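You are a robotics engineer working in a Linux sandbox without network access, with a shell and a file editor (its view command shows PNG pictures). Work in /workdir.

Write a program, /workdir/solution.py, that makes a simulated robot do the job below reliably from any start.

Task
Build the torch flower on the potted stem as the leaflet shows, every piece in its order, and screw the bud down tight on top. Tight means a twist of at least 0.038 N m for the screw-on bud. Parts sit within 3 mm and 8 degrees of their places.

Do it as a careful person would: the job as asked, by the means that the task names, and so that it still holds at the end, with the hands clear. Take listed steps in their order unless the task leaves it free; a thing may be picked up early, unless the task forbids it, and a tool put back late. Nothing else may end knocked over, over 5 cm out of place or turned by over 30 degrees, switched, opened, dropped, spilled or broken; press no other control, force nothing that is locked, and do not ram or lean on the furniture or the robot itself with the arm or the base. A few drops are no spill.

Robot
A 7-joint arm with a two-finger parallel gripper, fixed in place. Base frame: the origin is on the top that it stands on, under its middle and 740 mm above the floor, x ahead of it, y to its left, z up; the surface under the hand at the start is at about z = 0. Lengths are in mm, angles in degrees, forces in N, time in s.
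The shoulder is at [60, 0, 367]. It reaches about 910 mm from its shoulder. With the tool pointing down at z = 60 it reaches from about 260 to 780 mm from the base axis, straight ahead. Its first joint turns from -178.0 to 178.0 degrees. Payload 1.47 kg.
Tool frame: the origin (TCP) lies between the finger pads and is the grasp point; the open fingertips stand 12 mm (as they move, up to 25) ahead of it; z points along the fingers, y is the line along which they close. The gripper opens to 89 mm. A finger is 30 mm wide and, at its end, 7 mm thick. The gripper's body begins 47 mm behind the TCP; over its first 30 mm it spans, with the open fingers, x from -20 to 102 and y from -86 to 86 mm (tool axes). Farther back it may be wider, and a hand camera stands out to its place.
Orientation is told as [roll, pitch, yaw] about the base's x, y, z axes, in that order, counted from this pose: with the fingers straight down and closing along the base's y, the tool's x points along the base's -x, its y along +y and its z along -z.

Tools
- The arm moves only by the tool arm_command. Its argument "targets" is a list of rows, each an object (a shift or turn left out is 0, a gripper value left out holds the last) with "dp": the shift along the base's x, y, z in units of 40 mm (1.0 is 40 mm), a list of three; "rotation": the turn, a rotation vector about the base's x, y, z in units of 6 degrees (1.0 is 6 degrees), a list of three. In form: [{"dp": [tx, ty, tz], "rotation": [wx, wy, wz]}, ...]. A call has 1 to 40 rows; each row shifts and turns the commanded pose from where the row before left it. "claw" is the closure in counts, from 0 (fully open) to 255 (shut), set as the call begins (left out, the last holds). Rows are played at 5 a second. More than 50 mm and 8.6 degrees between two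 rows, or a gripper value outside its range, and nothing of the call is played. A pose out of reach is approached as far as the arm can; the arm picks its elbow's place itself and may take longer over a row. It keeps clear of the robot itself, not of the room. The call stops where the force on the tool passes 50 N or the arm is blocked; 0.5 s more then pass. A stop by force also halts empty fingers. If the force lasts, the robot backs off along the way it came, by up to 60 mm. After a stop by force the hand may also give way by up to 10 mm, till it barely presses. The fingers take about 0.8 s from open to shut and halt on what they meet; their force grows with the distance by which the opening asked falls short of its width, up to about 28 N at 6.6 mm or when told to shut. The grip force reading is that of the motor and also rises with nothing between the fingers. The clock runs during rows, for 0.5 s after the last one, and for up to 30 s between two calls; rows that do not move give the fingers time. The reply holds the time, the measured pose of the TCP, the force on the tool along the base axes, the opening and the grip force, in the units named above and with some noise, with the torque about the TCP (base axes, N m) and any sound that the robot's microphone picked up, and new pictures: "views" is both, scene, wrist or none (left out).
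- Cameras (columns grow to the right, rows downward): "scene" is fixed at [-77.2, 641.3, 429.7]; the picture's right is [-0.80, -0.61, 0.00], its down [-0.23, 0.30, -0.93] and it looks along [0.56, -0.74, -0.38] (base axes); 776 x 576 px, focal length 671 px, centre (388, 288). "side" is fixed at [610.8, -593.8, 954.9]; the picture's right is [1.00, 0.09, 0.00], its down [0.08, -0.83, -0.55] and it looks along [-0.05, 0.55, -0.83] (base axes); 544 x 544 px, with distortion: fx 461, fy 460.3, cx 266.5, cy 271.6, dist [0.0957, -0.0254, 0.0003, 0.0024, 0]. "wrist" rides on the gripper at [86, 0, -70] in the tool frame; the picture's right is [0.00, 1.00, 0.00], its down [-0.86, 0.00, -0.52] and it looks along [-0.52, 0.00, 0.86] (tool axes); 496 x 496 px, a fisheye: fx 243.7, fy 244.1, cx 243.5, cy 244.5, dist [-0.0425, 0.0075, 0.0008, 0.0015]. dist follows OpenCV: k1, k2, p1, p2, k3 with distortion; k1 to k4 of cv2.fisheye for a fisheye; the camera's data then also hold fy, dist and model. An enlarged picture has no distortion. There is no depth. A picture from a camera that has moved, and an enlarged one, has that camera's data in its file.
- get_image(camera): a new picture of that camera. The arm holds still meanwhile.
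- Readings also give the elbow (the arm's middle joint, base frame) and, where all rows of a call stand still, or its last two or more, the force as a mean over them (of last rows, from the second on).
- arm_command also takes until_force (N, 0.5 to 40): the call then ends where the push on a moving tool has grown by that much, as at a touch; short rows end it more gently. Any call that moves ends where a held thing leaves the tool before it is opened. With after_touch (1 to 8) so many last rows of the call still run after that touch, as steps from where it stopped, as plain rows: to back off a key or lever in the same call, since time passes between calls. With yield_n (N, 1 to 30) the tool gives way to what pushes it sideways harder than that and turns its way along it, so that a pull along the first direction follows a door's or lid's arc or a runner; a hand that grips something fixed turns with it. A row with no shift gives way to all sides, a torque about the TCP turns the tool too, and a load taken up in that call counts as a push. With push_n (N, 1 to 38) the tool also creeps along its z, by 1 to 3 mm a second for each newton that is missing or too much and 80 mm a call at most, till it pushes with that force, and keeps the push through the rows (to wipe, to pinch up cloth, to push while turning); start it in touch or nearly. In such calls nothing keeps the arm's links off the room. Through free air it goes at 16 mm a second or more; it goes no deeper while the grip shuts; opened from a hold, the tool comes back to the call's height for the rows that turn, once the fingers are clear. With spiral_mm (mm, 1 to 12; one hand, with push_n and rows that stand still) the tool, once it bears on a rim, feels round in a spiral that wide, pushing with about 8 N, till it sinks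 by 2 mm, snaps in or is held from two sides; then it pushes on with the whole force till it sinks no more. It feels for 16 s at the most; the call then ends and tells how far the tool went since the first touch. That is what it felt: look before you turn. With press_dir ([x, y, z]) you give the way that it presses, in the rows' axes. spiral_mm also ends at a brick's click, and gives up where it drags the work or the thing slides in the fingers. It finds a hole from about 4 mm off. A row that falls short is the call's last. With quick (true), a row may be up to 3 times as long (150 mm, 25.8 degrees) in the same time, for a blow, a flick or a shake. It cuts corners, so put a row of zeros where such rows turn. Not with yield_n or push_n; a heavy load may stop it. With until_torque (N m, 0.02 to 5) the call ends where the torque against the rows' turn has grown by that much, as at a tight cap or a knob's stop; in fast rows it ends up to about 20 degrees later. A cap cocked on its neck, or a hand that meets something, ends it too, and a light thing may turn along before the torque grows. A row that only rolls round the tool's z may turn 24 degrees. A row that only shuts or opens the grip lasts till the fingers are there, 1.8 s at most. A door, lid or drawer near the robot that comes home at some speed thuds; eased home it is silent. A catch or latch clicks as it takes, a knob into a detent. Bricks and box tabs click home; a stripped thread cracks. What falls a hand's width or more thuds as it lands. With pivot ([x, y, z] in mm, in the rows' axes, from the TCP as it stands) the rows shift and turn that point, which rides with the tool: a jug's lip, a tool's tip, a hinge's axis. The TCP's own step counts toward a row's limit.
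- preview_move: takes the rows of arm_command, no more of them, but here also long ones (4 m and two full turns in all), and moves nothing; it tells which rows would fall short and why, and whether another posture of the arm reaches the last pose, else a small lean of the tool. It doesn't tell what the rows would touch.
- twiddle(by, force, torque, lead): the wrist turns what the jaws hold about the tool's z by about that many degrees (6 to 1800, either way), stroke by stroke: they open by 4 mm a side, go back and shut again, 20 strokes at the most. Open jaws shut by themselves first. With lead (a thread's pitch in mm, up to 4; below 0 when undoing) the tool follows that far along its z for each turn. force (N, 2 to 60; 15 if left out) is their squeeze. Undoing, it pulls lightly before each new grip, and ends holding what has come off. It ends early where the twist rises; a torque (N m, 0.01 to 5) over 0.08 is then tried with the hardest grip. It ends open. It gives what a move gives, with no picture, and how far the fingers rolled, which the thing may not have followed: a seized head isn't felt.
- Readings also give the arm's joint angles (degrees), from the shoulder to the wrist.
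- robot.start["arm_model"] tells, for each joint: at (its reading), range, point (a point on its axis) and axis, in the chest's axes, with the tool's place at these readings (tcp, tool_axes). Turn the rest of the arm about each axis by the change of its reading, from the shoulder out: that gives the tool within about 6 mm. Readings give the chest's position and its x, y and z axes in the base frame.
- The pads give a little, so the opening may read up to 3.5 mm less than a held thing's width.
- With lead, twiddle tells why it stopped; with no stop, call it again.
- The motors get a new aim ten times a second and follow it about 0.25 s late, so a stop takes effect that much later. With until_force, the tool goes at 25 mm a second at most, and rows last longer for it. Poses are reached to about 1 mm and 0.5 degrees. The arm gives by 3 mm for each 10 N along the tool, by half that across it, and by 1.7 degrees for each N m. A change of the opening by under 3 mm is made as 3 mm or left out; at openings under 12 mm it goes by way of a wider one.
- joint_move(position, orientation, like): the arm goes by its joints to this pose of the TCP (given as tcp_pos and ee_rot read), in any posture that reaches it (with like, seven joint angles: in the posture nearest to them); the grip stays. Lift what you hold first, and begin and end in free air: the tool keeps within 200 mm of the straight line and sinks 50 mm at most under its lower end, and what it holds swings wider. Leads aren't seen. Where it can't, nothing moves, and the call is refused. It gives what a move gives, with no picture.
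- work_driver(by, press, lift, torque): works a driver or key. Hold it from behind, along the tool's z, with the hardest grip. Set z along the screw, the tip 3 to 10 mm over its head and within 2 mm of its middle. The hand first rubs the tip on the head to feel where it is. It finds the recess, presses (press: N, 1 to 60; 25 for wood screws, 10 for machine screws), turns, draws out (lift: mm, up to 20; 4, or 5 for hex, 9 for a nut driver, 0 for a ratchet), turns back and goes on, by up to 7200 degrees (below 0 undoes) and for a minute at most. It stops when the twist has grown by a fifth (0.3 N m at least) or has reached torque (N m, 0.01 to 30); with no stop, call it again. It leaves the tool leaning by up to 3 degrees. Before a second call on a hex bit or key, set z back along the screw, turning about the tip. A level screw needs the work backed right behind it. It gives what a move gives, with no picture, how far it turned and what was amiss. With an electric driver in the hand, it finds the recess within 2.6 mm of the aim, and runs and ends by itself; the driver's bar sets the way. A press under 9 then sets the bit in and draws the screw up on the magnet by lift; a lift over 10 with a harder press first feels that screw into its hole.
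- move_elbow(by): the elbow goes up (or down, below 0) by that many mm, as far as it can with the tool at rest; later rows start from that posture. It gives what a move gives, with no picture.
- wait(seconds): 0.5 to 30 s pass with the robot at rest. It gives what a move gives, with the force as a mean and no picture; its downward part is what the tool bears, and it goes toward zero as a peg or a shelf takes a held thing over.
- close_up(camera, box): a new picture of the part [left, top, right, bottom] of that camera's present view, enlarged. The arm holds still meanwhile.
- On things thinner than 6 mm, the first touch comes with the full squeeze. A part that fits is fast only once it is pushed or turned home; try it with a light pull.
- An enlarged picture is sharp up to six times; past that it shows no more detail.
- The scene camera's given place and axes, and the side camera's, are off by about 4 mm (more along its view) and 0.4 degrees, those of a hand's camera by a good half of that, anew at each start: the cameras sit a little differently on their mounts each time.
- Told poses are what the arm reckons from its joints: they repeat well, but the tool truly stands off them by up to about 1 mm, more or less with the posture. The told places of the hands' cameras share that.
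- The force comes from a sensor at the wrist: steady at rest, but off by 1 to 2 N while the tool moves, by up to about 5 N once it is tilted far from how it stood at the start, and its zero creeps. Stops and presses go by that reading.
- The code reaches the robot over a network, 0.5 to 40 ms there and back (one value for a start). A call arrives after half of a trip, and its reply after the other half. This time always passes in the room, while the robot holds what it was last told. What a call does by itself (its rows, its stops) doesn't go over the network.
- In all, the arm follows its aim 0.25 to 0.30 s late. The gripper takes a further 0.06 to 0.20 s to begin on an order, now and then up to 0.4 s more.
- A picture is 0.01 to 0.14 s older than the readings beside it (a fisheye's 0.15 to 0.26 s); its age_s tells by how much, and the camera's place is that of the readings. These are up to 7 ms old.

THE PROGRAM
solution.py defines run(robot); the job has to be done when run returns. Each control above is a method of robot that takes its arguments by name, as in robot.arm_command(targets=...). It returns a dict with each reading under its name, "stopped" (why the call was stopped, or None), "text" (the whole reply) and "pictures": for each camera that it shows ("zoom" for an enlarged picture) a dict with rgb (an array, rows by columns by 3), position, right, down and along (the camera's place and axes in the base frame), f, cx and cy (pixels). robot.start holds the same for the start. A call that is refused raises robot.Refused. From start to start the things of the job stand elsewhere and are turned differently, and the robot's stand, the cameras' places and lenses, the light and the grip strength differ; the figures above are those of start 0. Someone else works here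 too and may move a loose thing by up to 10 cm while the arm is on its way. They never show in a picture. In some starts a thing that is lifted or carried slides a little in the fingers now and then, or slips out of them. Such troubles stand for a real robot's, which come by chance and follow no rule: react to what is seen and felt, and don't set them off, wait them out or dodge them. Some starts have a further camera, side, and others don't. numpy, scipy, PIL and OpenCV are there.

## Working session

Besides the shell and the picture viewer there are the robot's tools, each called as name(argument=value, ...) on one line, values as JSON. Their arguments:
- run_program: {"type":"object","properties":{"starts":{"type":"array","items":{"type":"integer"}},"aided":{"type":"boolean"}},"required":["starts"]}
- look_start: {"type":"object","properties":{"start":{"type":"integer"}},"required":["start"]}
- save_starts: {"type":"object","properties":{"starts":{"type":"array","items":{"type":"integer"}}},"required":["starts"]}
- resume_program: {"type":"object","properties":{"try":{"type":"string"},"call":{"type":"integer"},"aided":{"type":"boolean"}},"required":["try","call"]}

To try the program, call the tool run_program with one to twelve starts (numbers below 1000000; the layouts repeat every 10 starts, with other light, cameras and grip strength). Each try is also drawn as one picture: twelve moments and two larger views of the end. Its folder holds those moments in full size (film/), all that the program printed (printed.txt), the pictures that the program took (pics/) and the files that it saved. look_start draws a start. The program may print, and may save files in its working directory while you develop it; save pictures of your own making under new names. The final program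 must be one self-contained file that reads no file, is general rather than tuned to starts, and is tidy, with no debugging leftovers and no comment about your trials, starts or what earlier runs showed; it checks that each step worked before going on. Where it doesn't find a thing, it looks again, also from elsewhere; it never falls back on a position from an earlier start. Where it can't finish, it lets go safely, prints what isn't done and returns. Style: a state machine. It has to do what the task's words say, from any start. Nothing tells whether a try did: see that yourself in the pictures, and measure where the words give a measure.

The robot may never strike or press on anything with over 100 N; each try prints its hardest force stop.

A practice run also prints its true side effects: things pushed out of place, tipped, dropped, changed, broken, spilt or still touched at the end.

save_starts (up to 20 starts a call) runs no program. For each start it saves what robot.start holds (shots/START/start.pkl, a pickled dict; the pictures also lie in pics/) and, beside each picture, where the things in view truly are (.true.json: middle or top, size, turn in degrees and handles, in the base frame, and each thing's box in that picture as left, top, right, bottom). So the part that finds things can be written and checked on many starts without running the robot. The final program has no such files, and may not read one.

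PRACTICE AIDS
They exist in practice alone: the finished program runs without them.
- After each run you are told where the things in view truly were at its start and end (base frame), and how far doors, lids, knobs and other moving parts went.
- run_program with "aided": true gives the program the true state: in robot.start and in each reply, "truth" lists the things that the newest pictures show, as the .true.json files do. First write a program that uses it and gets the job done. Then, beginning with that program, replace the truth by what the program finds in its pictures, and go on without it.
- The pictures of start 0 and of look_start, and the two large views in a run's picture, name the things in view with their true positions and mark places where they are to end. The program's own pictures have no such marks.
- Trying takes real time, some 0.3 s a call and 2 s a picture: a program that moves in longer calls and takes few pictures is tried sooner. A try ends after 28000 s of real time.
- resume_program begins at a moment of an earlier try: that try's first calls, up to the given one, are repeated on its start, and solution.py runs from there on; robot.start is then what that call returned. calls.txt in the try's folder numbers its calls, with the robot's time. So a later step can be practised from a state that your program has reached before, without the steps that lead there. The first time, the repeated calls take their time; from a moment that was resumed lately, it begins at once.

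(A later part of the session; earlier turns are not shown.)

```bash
def hand_skin(opening, closing_to=None):
    return box_skin(hand_boxes(opening, closing_to), [6, 9, 14, 18] * 2 + [20] * len(BODY_BOXES))


def box_gap(points, boxes):
    """Distance of points from the nearest box, negative inside."""
    gap = np.inf
    for low, high in boxes:
        beyond = np.maximum(low - points, points - high)
        gap = np.minimum(gap, norm(np.maximum(beyond, 0)) + np.minimum(beyond.max(-1), 0))
    return gap


def tool_axes(back, lean):
    """The tool with its camera away from the heading 'back', leaning the body towards it."""
    return turn(UP, back) @ turn(EY, lean) @ pose(axes=FINGERS_DOWN)


class Arm:
    """Kinematics for stacks of joint vectors (radians)."""

    def __init__(self, start):
        model, chest = start["arm_model"], np.array(start["chest position"])
        self.zero, self.limits = np.radians(model["at"]), np.radians(model["range"])
        self.points, self.axes = np.array(model["point"]) + chest, unit(model["axis"])
        self.tool = pose(np.array(model["tcp"]) + chest, squared_up(model["tool_axes"]))
        self.shoulder = self.points[1]

    def forward(self, joints):
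        """The tool's pose, and a point on each joint's axis with that axis."""
        spins = rotation((joints - self.zero)[..., None] * self.axes)
        links = pose(self.points - (spins @ self.points[..., None])[..., 0], spins)
        chain, points, axes = np.eye(4), [], []
        for i in range(7):
            chain = chain @ links[..., i, :, :]
            points.append(chain[..., :3, :3] @ self.points[i] + chain[..., :3, 3])
            axes.append(chain[..., :3, :3] @ self.axes[i])
        return chain @ self.tool, np.stack(points, -2), np.stack(axes, -2)

    def solve(self, targets, joints, rounds=40):
        """Joints near the given ones, elbow up, for each target; and which of them reach it."""
        joints = np.array(np.broadcast_to(joints, targets.shape[:-2] + (7,)))
        for n in range(rounds + 1):
            tool, points, axes = self.forward(joints)
            error = np.concatenate([(targets[..., :3, 3] - tool[..., :3, 3]) / 300, rotation_vector(
                targets[..., :3, :3] @ np.swapaxes(tool[..., :3, :3], -1, -2))], -1)
            if n == rounds:
                return joints, norm(error) < 0.003
            levers = np.cross(axes, tool[..., None, :3, 3] - points) / 300
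            columns = np.concatenate([levers, axes], -1)
            rows = np.swapaxes(columns, -1, -2)
            drift = -joints * [0, 0, 0.3, 0, 0, 0, 0] * (n < rounds - 8)
            left = error[..., None] - rows @ drift[..., None]
            step = drift + (columns @ np.linalg.solve(rows @ columns + 1e-3 * np.eye(6), left))[..., 0]
            step /= np.maximum(1, 2 * np.abs(step).max(-1, keepdims=True))
            joints = np.clip(joints + step, self.limits[:, 0] + 0.05, self.limits[:, 1] - 0.05)

    def postures(self, targets):
        """The plainest posture for each target, and its strain (infinite: out of reach)."""
        wrist = targets[..., :3, 3] - 247 * targets[..., :3, 2] - self.shoulder
        swing = np.arctan2(wrist[..., 1], wrist[..., 0])
        roll = np.radians(wrap(np.degrees(swing) - heading(targets @ pose(axes=FINGERS_DOWN)) - 180))
        seeds = np.tile([0, 0.2, 0, 1.9, 0, 1.0, 0], (4,) + swing.shape + (1,))
        seeds[..., 0], seeds[..., 6] = swing, np.clip(roll, -2.6, 2.6)
        seeds[1, ..., 5] = -0.5
        seeds[2:, ..., 4] = np.reshape([1.2, -1.2], (2,) + (1,) * swing.ndim)
        joints, reached = self.solve(np.broadcast_to(targets, (4,) + targets.shape), seeds)
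        strain = np.where(reached, self.strain(joints), np.inf)
        best = strain.argmin(0)
        return np.take_along_axis(joints, best[None, ..., None], 0)[0], strain.min(0)

    def strain(self, joints):
        """Grows near the joints' stops, with a swung elbow and with a stretched or folded arm."""
        spare = np.minimum(joints - self.limits[:, 0], self.limits[:, 1] - joints)
        return (np.sum(np.maximum(0, 1 - spare / 0.35), -1) * 2 + 2 * np.abs(joints[..., 2])
                + 0.3 * np.abs(joints[..., 4]) + 4 * np.maximum(0, 0.6 - joints[..., 3])
                + 4 * np.maximum(0, joints[..., 3] - 2.7))

    def links(self, joints):
        """Centres of the balls that hold the forearm and the wrist."""
        tool, points, _ = self.forward(joints)
        elbow, wrist, last = points[..., 3, :], points[..., 5, :], tool[..., :3, 3]
        balls = [elbow + share * (wrist - elbow) for share in np.linspace(0, 1, 7)]
        balls += [last - depth * tool[..., :3, 2] for depth in (205, 245)]
        return np.stack(balls + [(wrist + balls[-1]) / 2, (wrist + balls[-2]) / 2], -2)

E
cat > src/d_vision.py <<'E'

# ---------------------------------------------------------------------------------------------
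# Seeing.  Parts are found by colour, then their meshes are drawn onto the pictures' edges.
# ---------------------------------------------------------------------------------------------

WOOD = np.array([0.18, -0.35])
PART_COLOURS = ("green", "yellow", "pink", "beige")


def above(value, level, softness):
    return np.clip((value - level) / softness + 0.5, 0, 1)


def colour_map(a, b, colour):
    """How well the log chroma a (red to green) and b (blue to green) suit a colour family."""
    off_wood = b + 1.95 * a
    if colour == "green":
        return above(-a, -0.02, 0.15) * above(-off_wood, 0.5, 0.3) * above(-b, 0.1, 0.2)
    if colour == "yellow":
        return above(a, 0.02, 0.1) * above(-off_wood, 0.42, 0.3)
    if colour == "pink":
        return above(off_wood, 0.65, 0.3) * above(b, -0.25, 0.2)
    if colour == "beige":
        return (above(off_wood, 0.05, 0.06) * above(-off_wood, -0.5, 0.2) * above(a, 0.085, 0.04)
                * above(a + b, -0.115, 0.08) * above(-a, -0.33, 0.08))
    if colour == "clay":
        return above(a, 0.45, 0.2) * above(-b, 0.25, 0.2) * above(off_wood, 0.3, 0.2)
    if colour == "stem":
        return np.maximum(colour_map(a, b, "green"), above(b, -0.2, 0.15) * above(-a, -0.2, 0.1))
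    if colour == "blue":
        return above(b - a, 0.15, 0.1) * above(b, 0, 0.1)
    return above(a, 0.07, 0.04) * above(-b, 0.21, 0.06) * above(-abs(off_wood), -0.35, 0.1)


def sample(image, pixels):
    pixels = pixels.astype(np.float32)
    return cv2.remap(image, pixels[..., 0], pixels[..., 1], cv2.INTER_LINEAR)


def disc(radius):
    return cv2.getStructuringElement(cv2.MORPH_ELLIPSE, (2 * int(radius) + 1,) * 2)


class Lens:
    """What is learnt about the hand camera: its true seat and its colour cast."""

    def __init__(self):
        self.seat, self.cast = np.eye(4), np.zeros(2)


class View:
    """A picture of the hand camera, with the tool's pose and opening when it was taken."""

    def __init__(self, picture, tool, opening, lens):
        self.rgb, self.tool, self.opening, self.lens = picture["rgb"], tool, opening, lens
        self.size = np.array(self.rgb.shape[1::-1])
        self.focal = np.array([picture["f"], picture.get("fy", picture["f"])])
        self.centre = np.array([picture["cx"], picture["cy"]]) - 0.5
        fisheye = picture.get("model") == "fisheye"
        self.fisheye = np.r_[picture["dist"][::-1], 1] if fisheye else None
        self.smooth = cv2.GaussianBlur(self.rgb.astype(np.float32), (0, 0), 0.8)
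        self.maps = {}

    @property
    def pose(self):
        return self.tool @ CAMERA @ self.lens.seat

    @property
    def eye(self):
        return self.pose[:3, 3]

    def project(self, points):
        where = self.pose
        p = (points - where[:3, 3]) @ where[:3, :3]
        if self.fisheye is None:
            return p[..., :2] / np.maximum(p[..., 2:], 1) * self.focal + self.centre
        off_axis = norm(p[..., :2]) + 1e-9
        angle = np.arctan2(off_axis, p[..., 2])
        scale = angle * np.polyval(self.fisheye, angle ** 2) / off_axis
        return p[..., :2] * scale[..., None] * self.focal + self.centre

    def rays(self, pixels):
        p = (pixels - self.centre) / self.focal
        depth = np.ones(p.shape[:-1])
        if self.fisheye is not None:
            angle = off_axis = norm(p) + 1e-9
            for _ in range(6):
                angle = off_axis / np.polyval(self.fisheye, angle ** 2)
            depth = off_axis / np.tan(angle)
        return unit(np.concatenate([p, depth[..., None]], -1)) @ self.pose[:3, :3].T

    def on_level(self, pixels, z):
        rays = self.rays(pixels)
        return self.eye + rays * (z - self.eye[2]) / np.minimum(rays[..., 2:], -0.05)

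    def pixel_size(self, point):
        across = unit(np.cross(point - self.eye, self.pose[:3, 0]))
        return 1 / (norm(self.project(point + across) - self.project(point)) + 1e-9)

    def chroma(self):
        log = np.log(self.smooth + 4)
        return log[..., ::2] - log[..., 1:2] - self.lens.cast.astype(np.float32)

    def colour(self, colour):
        if colour not in self.maps:
            chroma = self.chroma()
            lit = above(self.smooth.max(-1), 30 if colour == "beige" else 7, 6)
            self.maps[colour] = colour_map(chroma[..., 0], chroma[..., 1], colour) * lit
        return self.maps[colour]

    def behind_hand(self, points):
        return behind_hand(carry(inverse(self.tool), points), self.opening,
                           (CAMERA @ self.lens.seat)[:3, 3])

    def unhidden(self):
        """The pixels that show the room and not the hand."""
        if "room" not in self.maps:
            rays = self.rays(lattice(*(np.arange(2, n, 4) for n in self.size)))
            shown = ~self.behind_hand(self.eye + 300 * rays) & (rays @ self.pose[:3, 2] > 0.5)
            shown = cv2.erode(shown.reshape(self.size[0] // 4, -1).T.astype(np.uint8), disc(1))
            self.maps["room"] = cv2.resize(shown, tuple(self.size)).astype(np.float32)
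        return self.maps["room"]

    def shows(self, point):
        return sample(self.unhidden(), self.project(point)[None, None])[0, 0] > 0.5

    def silhouette(self, mesh, where):
        """The mesh's pixels, the places of its vertices and which of its quads face one way."""
        pixels = self.project(carry(where, mesh.vertices))
        corners = pixels[mesh.quads]
        one, other = corners[:, 2] - corners[:, 0], corners[:, 3] - corners[:, 1]
        facing = one[:, 0] * other[:, 1] > one[:, 1] * other[:, 0]
        mask = np.zeros(self.size[::-1], np.uint8)
        near = (corners.max(1) > 0).all(1) & (corners.min(1) < self.size).all(1)
        for quad in np.round(np.clip(corners[facing & near], -2000, 2000) * 16).astype(np.int32):
            cv2.fillConvexPoly(mask, quad, 1, cv2.LINE_8, 4)
        return mask, pixels, facing

    def covered_by(self, things):
        mask = np.zeros(self.size[::-1], np.uint8)
        for thing in things:
            key = (thing.kind.name, thing.pose.tobytes())
            if key not in self.maps:
                self.maps[key] = self.silhouette(thing.kind.mesh, thing.pose)[0]
            mask |= self.maps[key]
        return cv2.dilate(mask, disc(3))


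def behind_hand(points, opening, eye=CAMERA[:3, 3]):
    """Which points, given in the tool's frame, the hand hides from its camera."""
    way = points - eye + 1e-9
    hidden = np.zeros(points.shape[:-1], bool)
    for low, high in np.concatenate([finger_boxes(opening), BODY_BOXES[:2]]):
        a, b = (low - 0.7 - eye) / way, (high + 0.7 - eye) / way
        enter, leave = np.minimum(a, b).max(-1), np.maximum(a, b).min(-1)
        hidden |= (enter < leave) & (enter > 0) & (enter < 1)
    return hidden


def outline(view, mesh, where, blocked):
    """Visible points of a mesh's outline, with their pixels and outward normals."""
    mask, pixels, facing = view.silhouette(mesh, where)
    turning = np.flatnonzero(facing[mesh.neighbours[:, 0]] != facing[mesh.neighbours[:, 1]])
    runs = np.diff(pixels[mesh.edges[turning]], axis=1)[:, 0]
    lengths = np.minimum(norm(runs), 2000) + 1e-9
    ends = np.cumsum(lengths)
    marks = np.arange(1, lengths.sum(), np.clip(math.sqrt(mask.sum()) / 25, 2, 6))
    i = np.searchsorted(ends, marks)
    back = ((ends[i] - marks) / lengths[i])[:, None]
    first, second = mesh.vertices[mesh.edges[turning[i]].T]
    points = carry(where, first * back + second * (1 - back))
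    at, normals = view.project(points), unit(runs[i][:, ::-1] * [1, -1])
    inward = pixels[mesh.quads[mesh.neighbours[turning[i]]]].mean((1, 2)) - at
    normals *= -np.sign(np.sum(normals * inward, -1, keepdims=True))
    x, y = np.clip(np.round(at + 2.2 * normals), 0, view.size - 1).astype(int).T
    seen = ((at > 4) & (at < view.size - 5)).all(1) & (mask[y, x] == 0) & (blocked[y, x] == 0)
    seen &= ~view.behind_hand(points)
    return points[seen], at[seen], normals[seen]


def edge_planes(view, kind, where, reach, blocked):
    """Looks for the picture's edge within reach (mm) of each point of the outline.

    Returns rows of: the point, the direction in which its edge was sought, how far away it
    lies (mm), how plain it is (0 to 1) and the size of a pixel there.
    """
    points, at, normals = outline(view, kind.mesh, where, blocked)
    if len(points) < 5:
        return np.zeros((0, 9))
    pull = np.stack([np.sum((view.project(points + 0.1 * e) - at) * normals, -1) * 10
                     for e in np.eye(3)], -1)
    pixel = 1 / (norm(pull) + 1e-9)
    span = max(2, math.ceil(reach / np.median(pixel))) + 3
    steps = np.arange(-span, span + 1.0)
    lines = at[:, None] + normals[:, None] * steps[:, None]
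    side = normals[:, None, ::-1] * [1.2, -1.2]
    profile = sum(sample(view.smooth, lines + k * side) for k in (-1, 0, 1)) / 3
    slope = norm(profile[:, 2:] - profile[:, :-2])
    before, here, after = slope[:, :-2], slope[:, 1:-1], slope[:, 2:]
    colour = sample(view.colour(kind.colour), lines)
    inside, outside = colour[:, :-4], colour[:, 4:]
    plain = (here >= before) & (here > after)
    plain = plain * here / (here + 8) * (0.04 + 0.3 * inside + 0.66 * np.maximum(inside - outside, 0))
    best = np.arange(len(at)), (plain * np.exp(-(steps[2:-2] / (span - 2)) ** 2)).argmax(1)
    bulge = np.minimum(before[best] - 2 * here[best] + after[best], -1e-6)
    offset = steps[2:-2][best[1]] + np.clip((before[best] - after[best]) / (2 * bulge), -0.5, 0.5)
    return np.c_[points, unit(pull), offset * pixel, plain[best], pixel]


def robust_step(columns, rows, reach, known, spread):
    """The change of the unknowns that best closes the gaps, and that change's covariance."""
    gaps, noise = rows[:, 6], np.hypot(0.25, 0.7 * rows[:, 8])
    step = np.zeros(len(known))
    for _ in range(4):
        miss = (gaps - columns @ step) / np.maximum(0.35 * reach, noise)
        weight = rows[:, 7] / (3 * noise ** 2 * (1 + miss ** 2))
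        doubt = np.linalg.inv(columns.T @ (columns * weight[:, None]) + np.diag(spread ** -2.0))
        step = doubt @ (columns.T @ (weight * gaps) - known / spread ** 2)
    return step, doubt


def nudged(where, step, about):
    return pose(about + step[3:]) @ pose(axes=rotation(step[:3])) @ pose(-about) @ where


class Fit(Thing):
    """A part's pose, drawn onto the edges of pictures from a guess.

    spread: how far the guess may be off, as turns (degrees) and shifts (mm) along x, y and z.
    match:  the share of the visible outline that lies on an edge of the part's colour.
    """

    def __init__(self, kind, guess, views, reach, spread=(15, 15, 15, 10, 10, 10), others=()):
        super().__init__(kind, guess)
        spread = np.r_[np.radians(spread[:3]), spread[3:]]
        blocked = [view.covered_by(others) for view in views]
        start, self.match, self.length = self.middle, 0.0, 0.0
        for reach in np.geomspace(reach, 0.6, 4 + int(reach)):
            rows = np.concatenate([edge_planes(view, kind, self.pose, reach, mask)
                                   for view, mask in zip(views, blocked)] + [np.zeros((0, 9))])
            if len(rows) < 12:
                self.match = 0.0
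                return
            middle = self.middle
            columns = np.c_[np.cross(rows[:, :3] - middle, rows[:, 3:6]), rows[:, 3:6]]
            known = np.r_[rotation_vector(self.pose[:3, :3] @ guess[:3, :3].T), middle - start]
            step, self.doubt = robust_step(columns, rows, reach, known, spread)
            self.pose = nudged(self.pose, step, middle)
            close = np.abs(rows[:, 6] - columns @ step) < 0.4 + 0.7 * rows[:, 8]
            self.match = np.mean(close * np.minimum(rows[:, 7] / 0.15, 1))


def calibrate(lens, pot, sightings):
    """Finds the camera's true seat, and the pot, from pictures of the stem and the pot."""
    total = np.zeros(8)
    spread = np.r_[[math.radians(0.3)] * 3, [2.5] * 3, 10, 10]
    for reach in (7, 5, 4, 3, 2, 1, 0.6, 0.5):
        rows, columns = [], []
        for kind, view in sightings:
            found = edge_planes(view, kind, pot, reach, view.covered_by(()))
            ways, axes = found[:, 3:6], view.pose[:3, :3]
            rows.append(found)
            columns.append(np.c_[-np.cross(found[:, :3] - view.eye, ways) @ axes,
                                 -ways @ axes, ways[:, :2]])
        rows, columns = np.concatenate(rows), np.concatenate(columns)
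        step = robust_step(columns, rows, reach, total, spread)[0]
        total += step
        lens.seat, pot = pose(total[3:6], rotation(total[:3])), shifted(pot, (*step[6:], 0))
    return pot, np.mean(np.abs(rows[:, 6] - columns @ step) < 0.3 + rows[:, 8])


def blobs(view, colour, others=()):
    """Patches of a colour on the wood: (middle, radius, area, log chroma of their pixels)."""
    room = view.unhidden() * (1 - view.covered_by(others))
    colour_share = view.colour(colour) * room
    if colour == "beige":
        colour_share = cv2.blur(colour_share, (7, 7))
    mask = (colour_share > 0.5).astype(np.uint8)
    count, labels, stats, _ = cv2.connectedComponentsWithStats(cv2.dilate(mask, disc(2)))
    chroma, found = view.chroma(), []
    for label in range(1, count):
        x, y, width, height, area = stats[label]
        if area < 30:
            continue
        window = np.s_[max(y - 8, 0):y + height + 8, max(x - 8, 0):x + width + 8]
        own = (labels[window] == label).astype(np.uint8)
        ring = (cv2.dilate(own, disc(6)) - cv2.dilate(own, disc(2))) * room[window]
        if np.sum(ring * view.colour("wood")[window]) <= 0.4 * ring.sum():
            continue
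        rows, columns = np.nonzero(own & mask[window])
        points = view.on_level(np.c_[columns + window[1].start, rows + window[0].start], 22)
        middle = (points.min(0) + points.max(0)) / 2
        area = len(points) * view.pixel_size(middle) ** 2
        if 40 < area < 30000 and (colour != "beige" or area > 300):
            found.append((middle, norm(points - middle).max(), area, chroma[window][rows, columns]))
    return found


def orientations(kind):
    """Turns that cover every way in which a part may lie."""
    count = np.arange(300)
    lean, towards = np.degrees(np.arccos(1 - count / 149.6)), count * 137.508
    keep = lean < (95 if kind.two_way else 181)
    tips = turn(np.c_[np.cos(np.radians(towards)), np.sin(np.radians(towards)), 0 * lean], lean)
    spins = turn(UP, np.arange(0, 360 / kind.folds - 1, 12 if kind.folds < 3 else 15)
                 if kind.folds else np.zeros(1))
    return (tips[keep, None] @ spins).reshape(-1, 4, 4) @ pose(-kind.middle)


def guesses(kind, views, middle, radius, others):
    """The poses around a place whose silhouettes best cover the part's colour in all views."""
    side, cell = 32, kind.cell
    across = np.arange(-radius, radius, max(cell, 2.0))
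    places = lattice(middle[0] + across, middle[1] + across, np.arange(5, 48, max(cell, 2.0)))
    half = int((1.42 * radius + 30) / cell) + side // 2 + 2
    frames, votes = [], 0
    for view in views:
        away = unit(middle - view.eye)
        frame = pose(view.eye, squared_up([view.pose[:3, 0] - away * (away @ view.pose[:3, 0]),
                                           np.cross(away, view.pose[:3, 0]), away]))
        depth = norm(middle - view.eye)
        steps = (np.arange(4 * half) + 0.5 - 2 * half) * cell / 2
        pixels = view.project(carry(frame, lattice(steps, steps, [depth]))).reshape(4 * half, -1, 2)
        valid = view.unhidden() * (1 - view.covered_by(others))
        evidence = cv2.resize(sample((2 * view.colour(kind.colour) - 1) * valid, pixels),
                              (2 * half, 2 * half), interpolation=cv2.INTER_AREA)
        local = carry(inverse(frame), places)
        spots = np.round(local[:, :2] / local[:, 2:] * depth / cell).astype(int) + half
        spots = np.clip(spots, side // 2, 2 * half - side // 2 - 1)
        votes = votes + cv2.dilate(evidence, disc(2))[spots[:, 0], spots[:, 1]]
        frames.append((frame, depth, evidence, spots))
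    likely = np.flatnonzero(votes > max(0.75 * np.max(votes), 0.9))
    if not len(likely):
        return []
    turns = orientations(kind)
    likely = likely[::1 + len(likely) * len(turns) // 12_000_000]
    points = kind.points[::1 + len(kind.points) // 900]
    scores = 0
    for frame, depth, evidence, spots in frames:
        local = carry(inverse(frame) @ pose(middle) @ turns, points).astype(np.float32)
        cells = np.clip(local[..., :2] / local[..., 2:] * (depth / cell) + side / 2, 0, side - 1)
        shapes = np.zeros((len(turns), side, side), np.float32)
        shapes[(np.arange(len(turns))[:, None], *cells.astype(int).transpose(2, 0, 1))] = 1
        shapes = shapes.reshape(-1, side)
        grown = cv2.dilate(shapes, np.ones((3, 3)))
        shapes = (shapes + cv2.erode(grown, np.ones((3, 3)))) / 2
        corners, which = np.unique(spots[likely] - side // 2, axis=0, return_inverse=True)
        windows = np.lib.stride_tricks.sliding_window_view(evidence, (side, side))
        windows = windows[corners[:, 0], corners[:, 1]].reshape(len(corners), -1)
        score = shapes.reshape(len(turns), -1) @ (windows + 0.25 * np.abs(windows)).T
        score -= 0.6 * (grown - shapes).reshape(len(turns), -1) @ np.maximum(windows, 0).T
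        scores = scores + score[:, which.ravel()]
    lowest = carry(turns, points)[..., 2].min(1)[:, None] + places[likely, 2]
    scores[(lowest < -5 - cell) | (lowest > BOARD_TOP + 10 + cell)] = -np.inf
    poses = pose(places[likely[scores.argmax(1)]]) @ turns
    scores, chosen = scores.max(1), []
    for i in np.argsort(-scores)[:300]:
        if len(chosen) < 5 and scores[i] > max(0, 0.7 * scores.max()):
            if all(misfit(kind, poses[i], other)[1] > 22 for other in chosen):
                chosen.append(poses[i])
    return chosen


def twins(kind):
    """The moves that leave a part looking the same, but for the turns of a round one."""
    moves = turn(UP, np.arange(max(kind.folds, 1)) * 360 / max(kind.folds, 1))
    flip = pose(kind.middle) @ turn(EY, 180) @ pose(-kind.middle)
    return np.concatenate([moves, moves @ flip]) if kind.two_way else moves


def misfit(kind, p, q):
    """How far (mm, degrees) two poses of a part are from looking the same."""
    moves = inverse(p) @ q @ twins(kind)
    angles = angle_between(moves, np.eye(4)) if kind.folds else tilt(moves)
    return norm(carry(moves[0], kind.middle[None])[0] - kind.middle), angles.min()


def find_part(kind, views, others, around=None):
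    """The best fit of a part among the coloured patches that other things don't explain."""
    patches = [(norm(patch[0] - view.eye), view, *patch) for view in views
               for patch in blobs(view, kind.colour, others)]
    tried, best = [], None
    for _, view, middle, radius, area, chroma in sorted(patches, key=lambda patch: patch[0]):
        own_area = area * np.mean(norm(chroma - kind.tint) < 0.25 + 0.15 * norm(kind.tint))
        if own_area < 0.1 * kind.extent ** 2 or not 0.4 * kind.extent < radius < 220:
            continue
        if around is not None and norm(middle[:2] - around[:2]) > 160 + radius:
            continue
        if any(norm(middle - place) < 0.5 * size + 12 for place, size in tried):
            continue
        showing = sorted((v for v in views if v.shows(middle)), key=lambda v: v.pixel_size(middle))
        spaced = []
        for candidate in [view] + showing:
            if all(norm(candidate.eye - taken.eye) > 25 for taken in spaced):
                spaced.append(candidate)
        if len(spaced) < 2:
            continue
        tried.append((middle, radius))
        roam = max(radius - 0.6 * kind.extent, 0) + 22
        for guess in guesses(kind, spaced[:3], middle, roam, others):
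            fit = Fit(kind, guess, spaced[:4], 1.5 + 0.8 * kind.cell, others=others)
            resting = -5 < fit.points[:, 2].min() < BOARD_TOP + 14
            if resting and fit.match > (best.match if best else 0.55):
                best = fit
            if best and best.match > 0.9:
                return best
    return best


class Ground:
    """Pictures laid out on level planes, for the things that are found from above."""

    CELL, START, COUNT = 4.0, -1000.0, 520

    def __init__(self, views):
        self.views = views
        self.steps = self.START + self.CELL * np.arange(self.COUNT)

    def layers(self, z, picture_of):
        """For each view, one of its maps laid on the level z, and how well it sees each cell."""
        points = lattice(self.steps, self.steps, [z]).reshape(self.COUNT, self.COUNT, 3)
        for view in self.views:
            pixels = view.project(points)
            seen = sample(view.unhidden(), pixels) * (view.eye[2] / norm(points - view.eye)) ** 3
            yield sample(picture_of(view), pixels), seen.astype(np.float32)

    def mean(self, z, picture_of):
        total = weight = 0
        for layer, seen in self.layers(z, picture_of):
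            total, weight = total + layer * seen, weight + seen
        return total / (weight + 0.02)

    def place(self, scores):
        return self.steps[list(np.unravel_index(scores.argmax(), scores.shape))]

    def pot(self):
        """Where the ring of the pot's rim is."""
        radii = np.hypot(*np.mgrid[-18:19, -18:19]) * self.CELL
        rim, round_it = np.abs(radii - 43) < 3.5, radii > 60
        kernel = rim / rim.sum() - round_it / round_it.sum()
        scores = cv2.filter2D(self.mean(SOIL, lambda view: view.colour("clay")), -1, kernel)
        return pose((*self.place(scores), 0)) if scores.max() > 0.08 else None

    def boards(self):
        """The boards, as (pose, half sizes): rectangles of wood that is lighter than around it."""
        def shade(view):
            wood = cv2.erode(view.colour("wood"), disc(1))
            return np.dstack([np.log(view.smooth[..., 1] + 4), wood])

        slopes, weight = 0, 0.05
        for layer, seen in self.layers(BOARD_TOP, shade):
            seen = cv2.erode(seen * layer[..., 1], disc(1))
            slope = np.dstack(np.gradient(layer[..., 0]))
            slope *= (0.15 / np.maximum(norm(slope), 0.15) * seen)[..., None]
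            slopes, weight = slopes + slope, weight + seen
        slopes = (slopes / weight[..., None]).astype(np.float32)
        found = []
        for _ in BOARD_SIZES:
            options = [self.rectangle(slopes, yaw) for yaw in np.arange(0, 90, 3.0)]
            yaw = max(options, key=lambda option: option[0])[3]
            options = [self.rectangle(slopes, yaw + more) for more in np.arange(-2, 2.1, 0.5)]
            score, where, halves, _ = max(options, key=lambda option: option[0])
            if score > 0.02:
                found.append((where, halves))
                local = carry(inverse(where), lattice(self.steps, self.steps, [0]))[:, :2]
                slopes[(np.abs(local) < halves + 10).all(1).reshape(slopes.shape[:2])] = 0
        return found

    def rectangle(self, slopes, yaw):
        frame, size = turn(UP, yaw), (self.COUNT, self.COUNT)
        cells = (carry(frame, lattice(self.steps, self.steps, [0]))[:, 1::-1] - self.START) / self.CELL
        turned = sample(slopes, cells.reshape(size + (2,))) @ frame[:2, :2].astype(np.float32)
        options = []
        for sides in (*BOARD_SIZES, *(sides[::-1] for sides in BOARD_SIZES)):
            nx, ny = (round(side / self.CELL) for side in sides)
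            along_y, along_x = cv2.blur(turned[..., 0], (ny, 1)), cv2.blur(turned[..., 1], (1, nx))
            edges = [np.roll(along_y, nx // 2, 0), -np.roll(along_y, nx // 2 - nx, 0),
                     np.roll(along_x, ny // 2, 1), -np.roll(along_x, ny // 2 - ny, 1)]
            scores = (sum(np.sqrt(np.maximum(edge, 0)) for edge in edges) / 4) ** 2
            middle = self.place(scores) + np.array([nx % 2, ny % 2]) * self.CELL / 2
            options.append((scores.max(), frame @ pose((*middle, 0)), np.array(sides) / 2, yaw))
        return max(options, key=lambda option: option[0])

    def furniture(self):
        """Heights of what is neither wood nor a part: cloths are low, the rest counts as wall."""
        def seen_as(*colours):
            best = 0
            for layer, seen in self.layers(0, lambda view: sum(map(view.colour, colours))):
                best = np.maximum(best, cv2.blur(layer, (3, 3)) * (seen > 0.08))
            return (best > 0.6).astype(np.uint8)

        taken = cv2.morphologyEx(1 - seen_as("wood"), cv2.MORPH_OPEN, disc(9))
        cloth = cv2.morphologyEx(seen_as("yellow", "blue"), cv2.MORPH_OPEN, disc(5))
        return np.where(cv2.dilate(cloth, disc(4)), 85.0 * cv2.dilate(taken, disc(4)), 1000.0 * taken)

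E
cat > dev/lib.py <<'E'
import glob,pickle,sys,time,json
for f in sorted(glob.glob('/workdir/src/[a-z]_*.py')): exec(compile(open(f).read(),f,'exec'))
sys.path.insert(0,'/workdir/dev'); from sheet import sheet
np.set_printoptions(precision=2, suppress=True, linewidth=170)
def mkview(l,lens):
    p=l['pic']; told=pose(p['position'],squared_up([p['right'],p['down'],p['along']]))
    v=View(p,told@inverse(CAMERA),l['last']['grip_width'],lens); v.tag=l['tag']; return v
def overlay(v,things,im=None,col=(0,255,255)):
    im=v.rgb.copy() if im is None else im
    for t in things:
        for p in outline(v,t.kind.mesh,t.pose,np.zeros(v.size[::-1],np.uint8))[1]: im[int(round(p[1])),int(round(p[0]))]=col; im[int(round(p[1]))+1,int(round(p[0]))]=col
    return im
E
cat > dev/t10.py <<'E'
exec(open('/workdir/dev/lib.py').read())
ims=[]
for s in map(int,sys.argv[1:]):
    D=pickle.load(open(f'runs/009_start{s}/log.pkl','rb')); lens=Lens(); V=[mkview(l,lens) for l in D['log']]
    S=[v for v in V if v.tag=='survey']; T=[v for v in V if v.tag=='tile']
    c=np.concatenate([v.chroma()[(v.colour('wood')*v.unhidden())>.5] for v in S]); lens.cast=np.median(c,0)-WOOD
    for v in S: v.maps.clear()
    t0=time.time(); G=Ground(S); pot=G.pot(); tp=[t for t in D['known'] if 'pot' in t['name']][0]['centre']
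    f=Fit(POT,pot,[v for v in T if v.shows(pot[:3,3])],5,(.01,.01,.01,10,10,.01))
    pot2,q=calibrate(lens,f.pose,[(STEM if v.tag=='tip' else POT,v) for v in V if v.tag in('tip','pot')])
    print(s,'pot',pot[:2,3]-tp[:2],f.pose[:2,3]-tp[:2],round(f.match,2),pot2[:2,3]-tp[:2],round(q,2),lens.seat[:3,3],'t',round(time.time()-t0,1)); t0=time.time()
    B=G.boards(); print('  boards',[(b[0][:2,3].round().tolist(),round(float(heading(b[0]))),(b[1]*2).tolist()) for b in B],[(t['centre'][:2],t['yaw']) for t in D['known'] if 'board' in t['name']],round(time.time()-t0,1))
    H=G.furniture(); ims.append(np.dstack([np.minimum(H*1.5,255)]*3).astype(np.uint8)[::-1,::-1].copy())
    things=[Thing(POT,pot2),Thing(STEM,pot2)]; out=[]
    for k in sorted([k for k,_ in LEAFLET],key=lambda k:-k.extent):
        t0=time.time(); f=find_part(k,T,things)
        if f is None: out.append(f'{k.name} MISSING'); continue
        things.append(f); t=min([t for t in D['known'] if t['name']==k.name],key=lambda t:norm(t['centre']-f.middle))
        ti=tilt(f.pose); et=min(abs(ti-t['tilt']),abs(180-ti-t['tilt'])) if k.two_way else abs(ti-t['tilt']); e=norm(t['centre']-f.middle)
        out.append(f"{k.name[:8]} {f.match:.2f}"+(f" e{e:.0f}/{et:.0f}" if e>4.5 or et>3 else '')+(f' {time.time()-t0:.0f}s' if time.time()-t0>2.5 else ''))
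    print('  ','; '.join(out),flush=True)
    pickle.dump((G.furniture(),B,[(t.kind.name,t.pose) for t in things]),open(f'dev/scene{s}.pkl','wb'))
sheet(ims,'v/a.png',5,300)
E
time python3 dev/t10.py 20 21
```

```text
moss disc [26.87, 9.09, 3.66]
stem sleeve [6.79, 15.99, 3.58]
leaf pair [6.93, 20.33, 32.96, 46.12, 59.34, 72.35, 3.51, 7.95, 12.01, 15.7, 15.53, 12.79, 1.94, 12.17, 14.81, 13.79, 9.24, -0.05, -0.19]
calyx [7.02, 10.32, 14.22, 17.74, 20.61, 24.38, 1.73, 3.68, 5.83, 7.47, 7.82, 7.41, 1.07, 4.53, 5.86, 5.49, 3.89, 0.29, 0.79]
large whorl [7.0, 19.09, 29.06, 40.33, 50.7, 60.19, 1.99, 1.99, 6.16, 6.23, 4.9, 1.52, 2.98, 9.57, 12.54, 13.15, 10.06, 0.32, 1.21]
medium whorl [7.0, 15.98, 25.38, 34.76, 43.53, 52.19, 2.0, 4.93, 7.19, 9.85, 12.13, 11.2, 3.0, 8.01, 11.51, 12.16, 9.56, 0.18, 0.57]
small whorl [6.99, 15.77, 24.53, 32.25, 37.83, 43.15, 2.11, 3.42, 7.57, 13.37, 19.15, 22.09, 3.1, 8.27, 11.53, 12.13, 9.53, 0.43, 1.64]
wide petal cup [6.98, 16.16, 22.69, 25.51, 26.98, 29.47, 2.31, 5.49, 12.18, 18.18, 25.53, 33.13, 3.99, 11.01, 14.04, 14.09, 10.43, 0.81, 0.14]
medium petal cup [6.98, 13.94, 19.24, 21.69, 22.89, 25.34, 2.38, 5.22, 11.81, 18.58, 26.1, 34.06, 3.99, 9.33, 12.76, 12.22, 8.82, 0.91, -0.17]
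narrow petal cup [7.0, 12.77, 16.55, 18.1, 18.92, 20.82, 2.09, 5.3, 12.18, 18.95, 26.09, 34.11, 5.0, 10.03, 12.46, 12.28, 8.73, 0.97, -0.27]
screw-on bud [7.48, 11.7, 56.78, 12.34, 12.91, 12.97, 11.34, 6.82]
stem [1.79, 2.09]
pot [36.65, 41.9, 31.87, 46.04, 40.98, 44.08, 42.1]
20 pot [-3. -1.] [-1.75 -0.79] 0.91 [ 0.1  -0.37] 0.98 [ 0.32 -0.62 -0.51] t 1.3
  boards [([706.0, -242.0], 44, [300.0, 270.0]), ([349.0, 136.0], 53, [280.0, 244.0])] [([347.0, 136.0], -37.0), ([706.0, -243.0], -46.0)] 1.8
   leaf pai 0.98; leaf pair MISSING; large wh 0.65; medium w 0.63; small wh 0.71; wide pet 0.70 e2/3; ribbon b 0.67; medium p 0.74 e2/3; screw-on 0.87 e3/3; moss dis 1.00; narrow p 0.68 e1/5; calyx MISSING; stem sle 0.81 e109/75; stem sle 0.74 e90/88
21 pot [-1. -4.] [-1.31 -0.14] 0.94 [ 0.97 -0.42] 0.99 [ 1.28 -1.98 -0.71] t 1.2
  boards [([700.0, -228.0], 45, [300.0, 270.0]), ([276.0, 162.0], 46, [280.0, 244.0])] [([278.0, 161.0], -45.0), ([700.0, -226.0], -45.0)] 1.7
   leaf pai 0.75; leaf pai 0.72 e2/5; large wh 0.59; medium w 0.57; small wh 0.64 e2/4; wide pet 0.70 e2/10; ribbon bow MISSING; medium p 0.60 e1/4; screw-on 0.62 e4/7; moss disc MISSING; narrow p 0.58 e5/8; calyx 0.73 e4/3; stem sle 0.59 e213/46; stem sle 0.57 e2/17
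real	0m36.853s
user	0m48.922s
sys	0m2.115s
```

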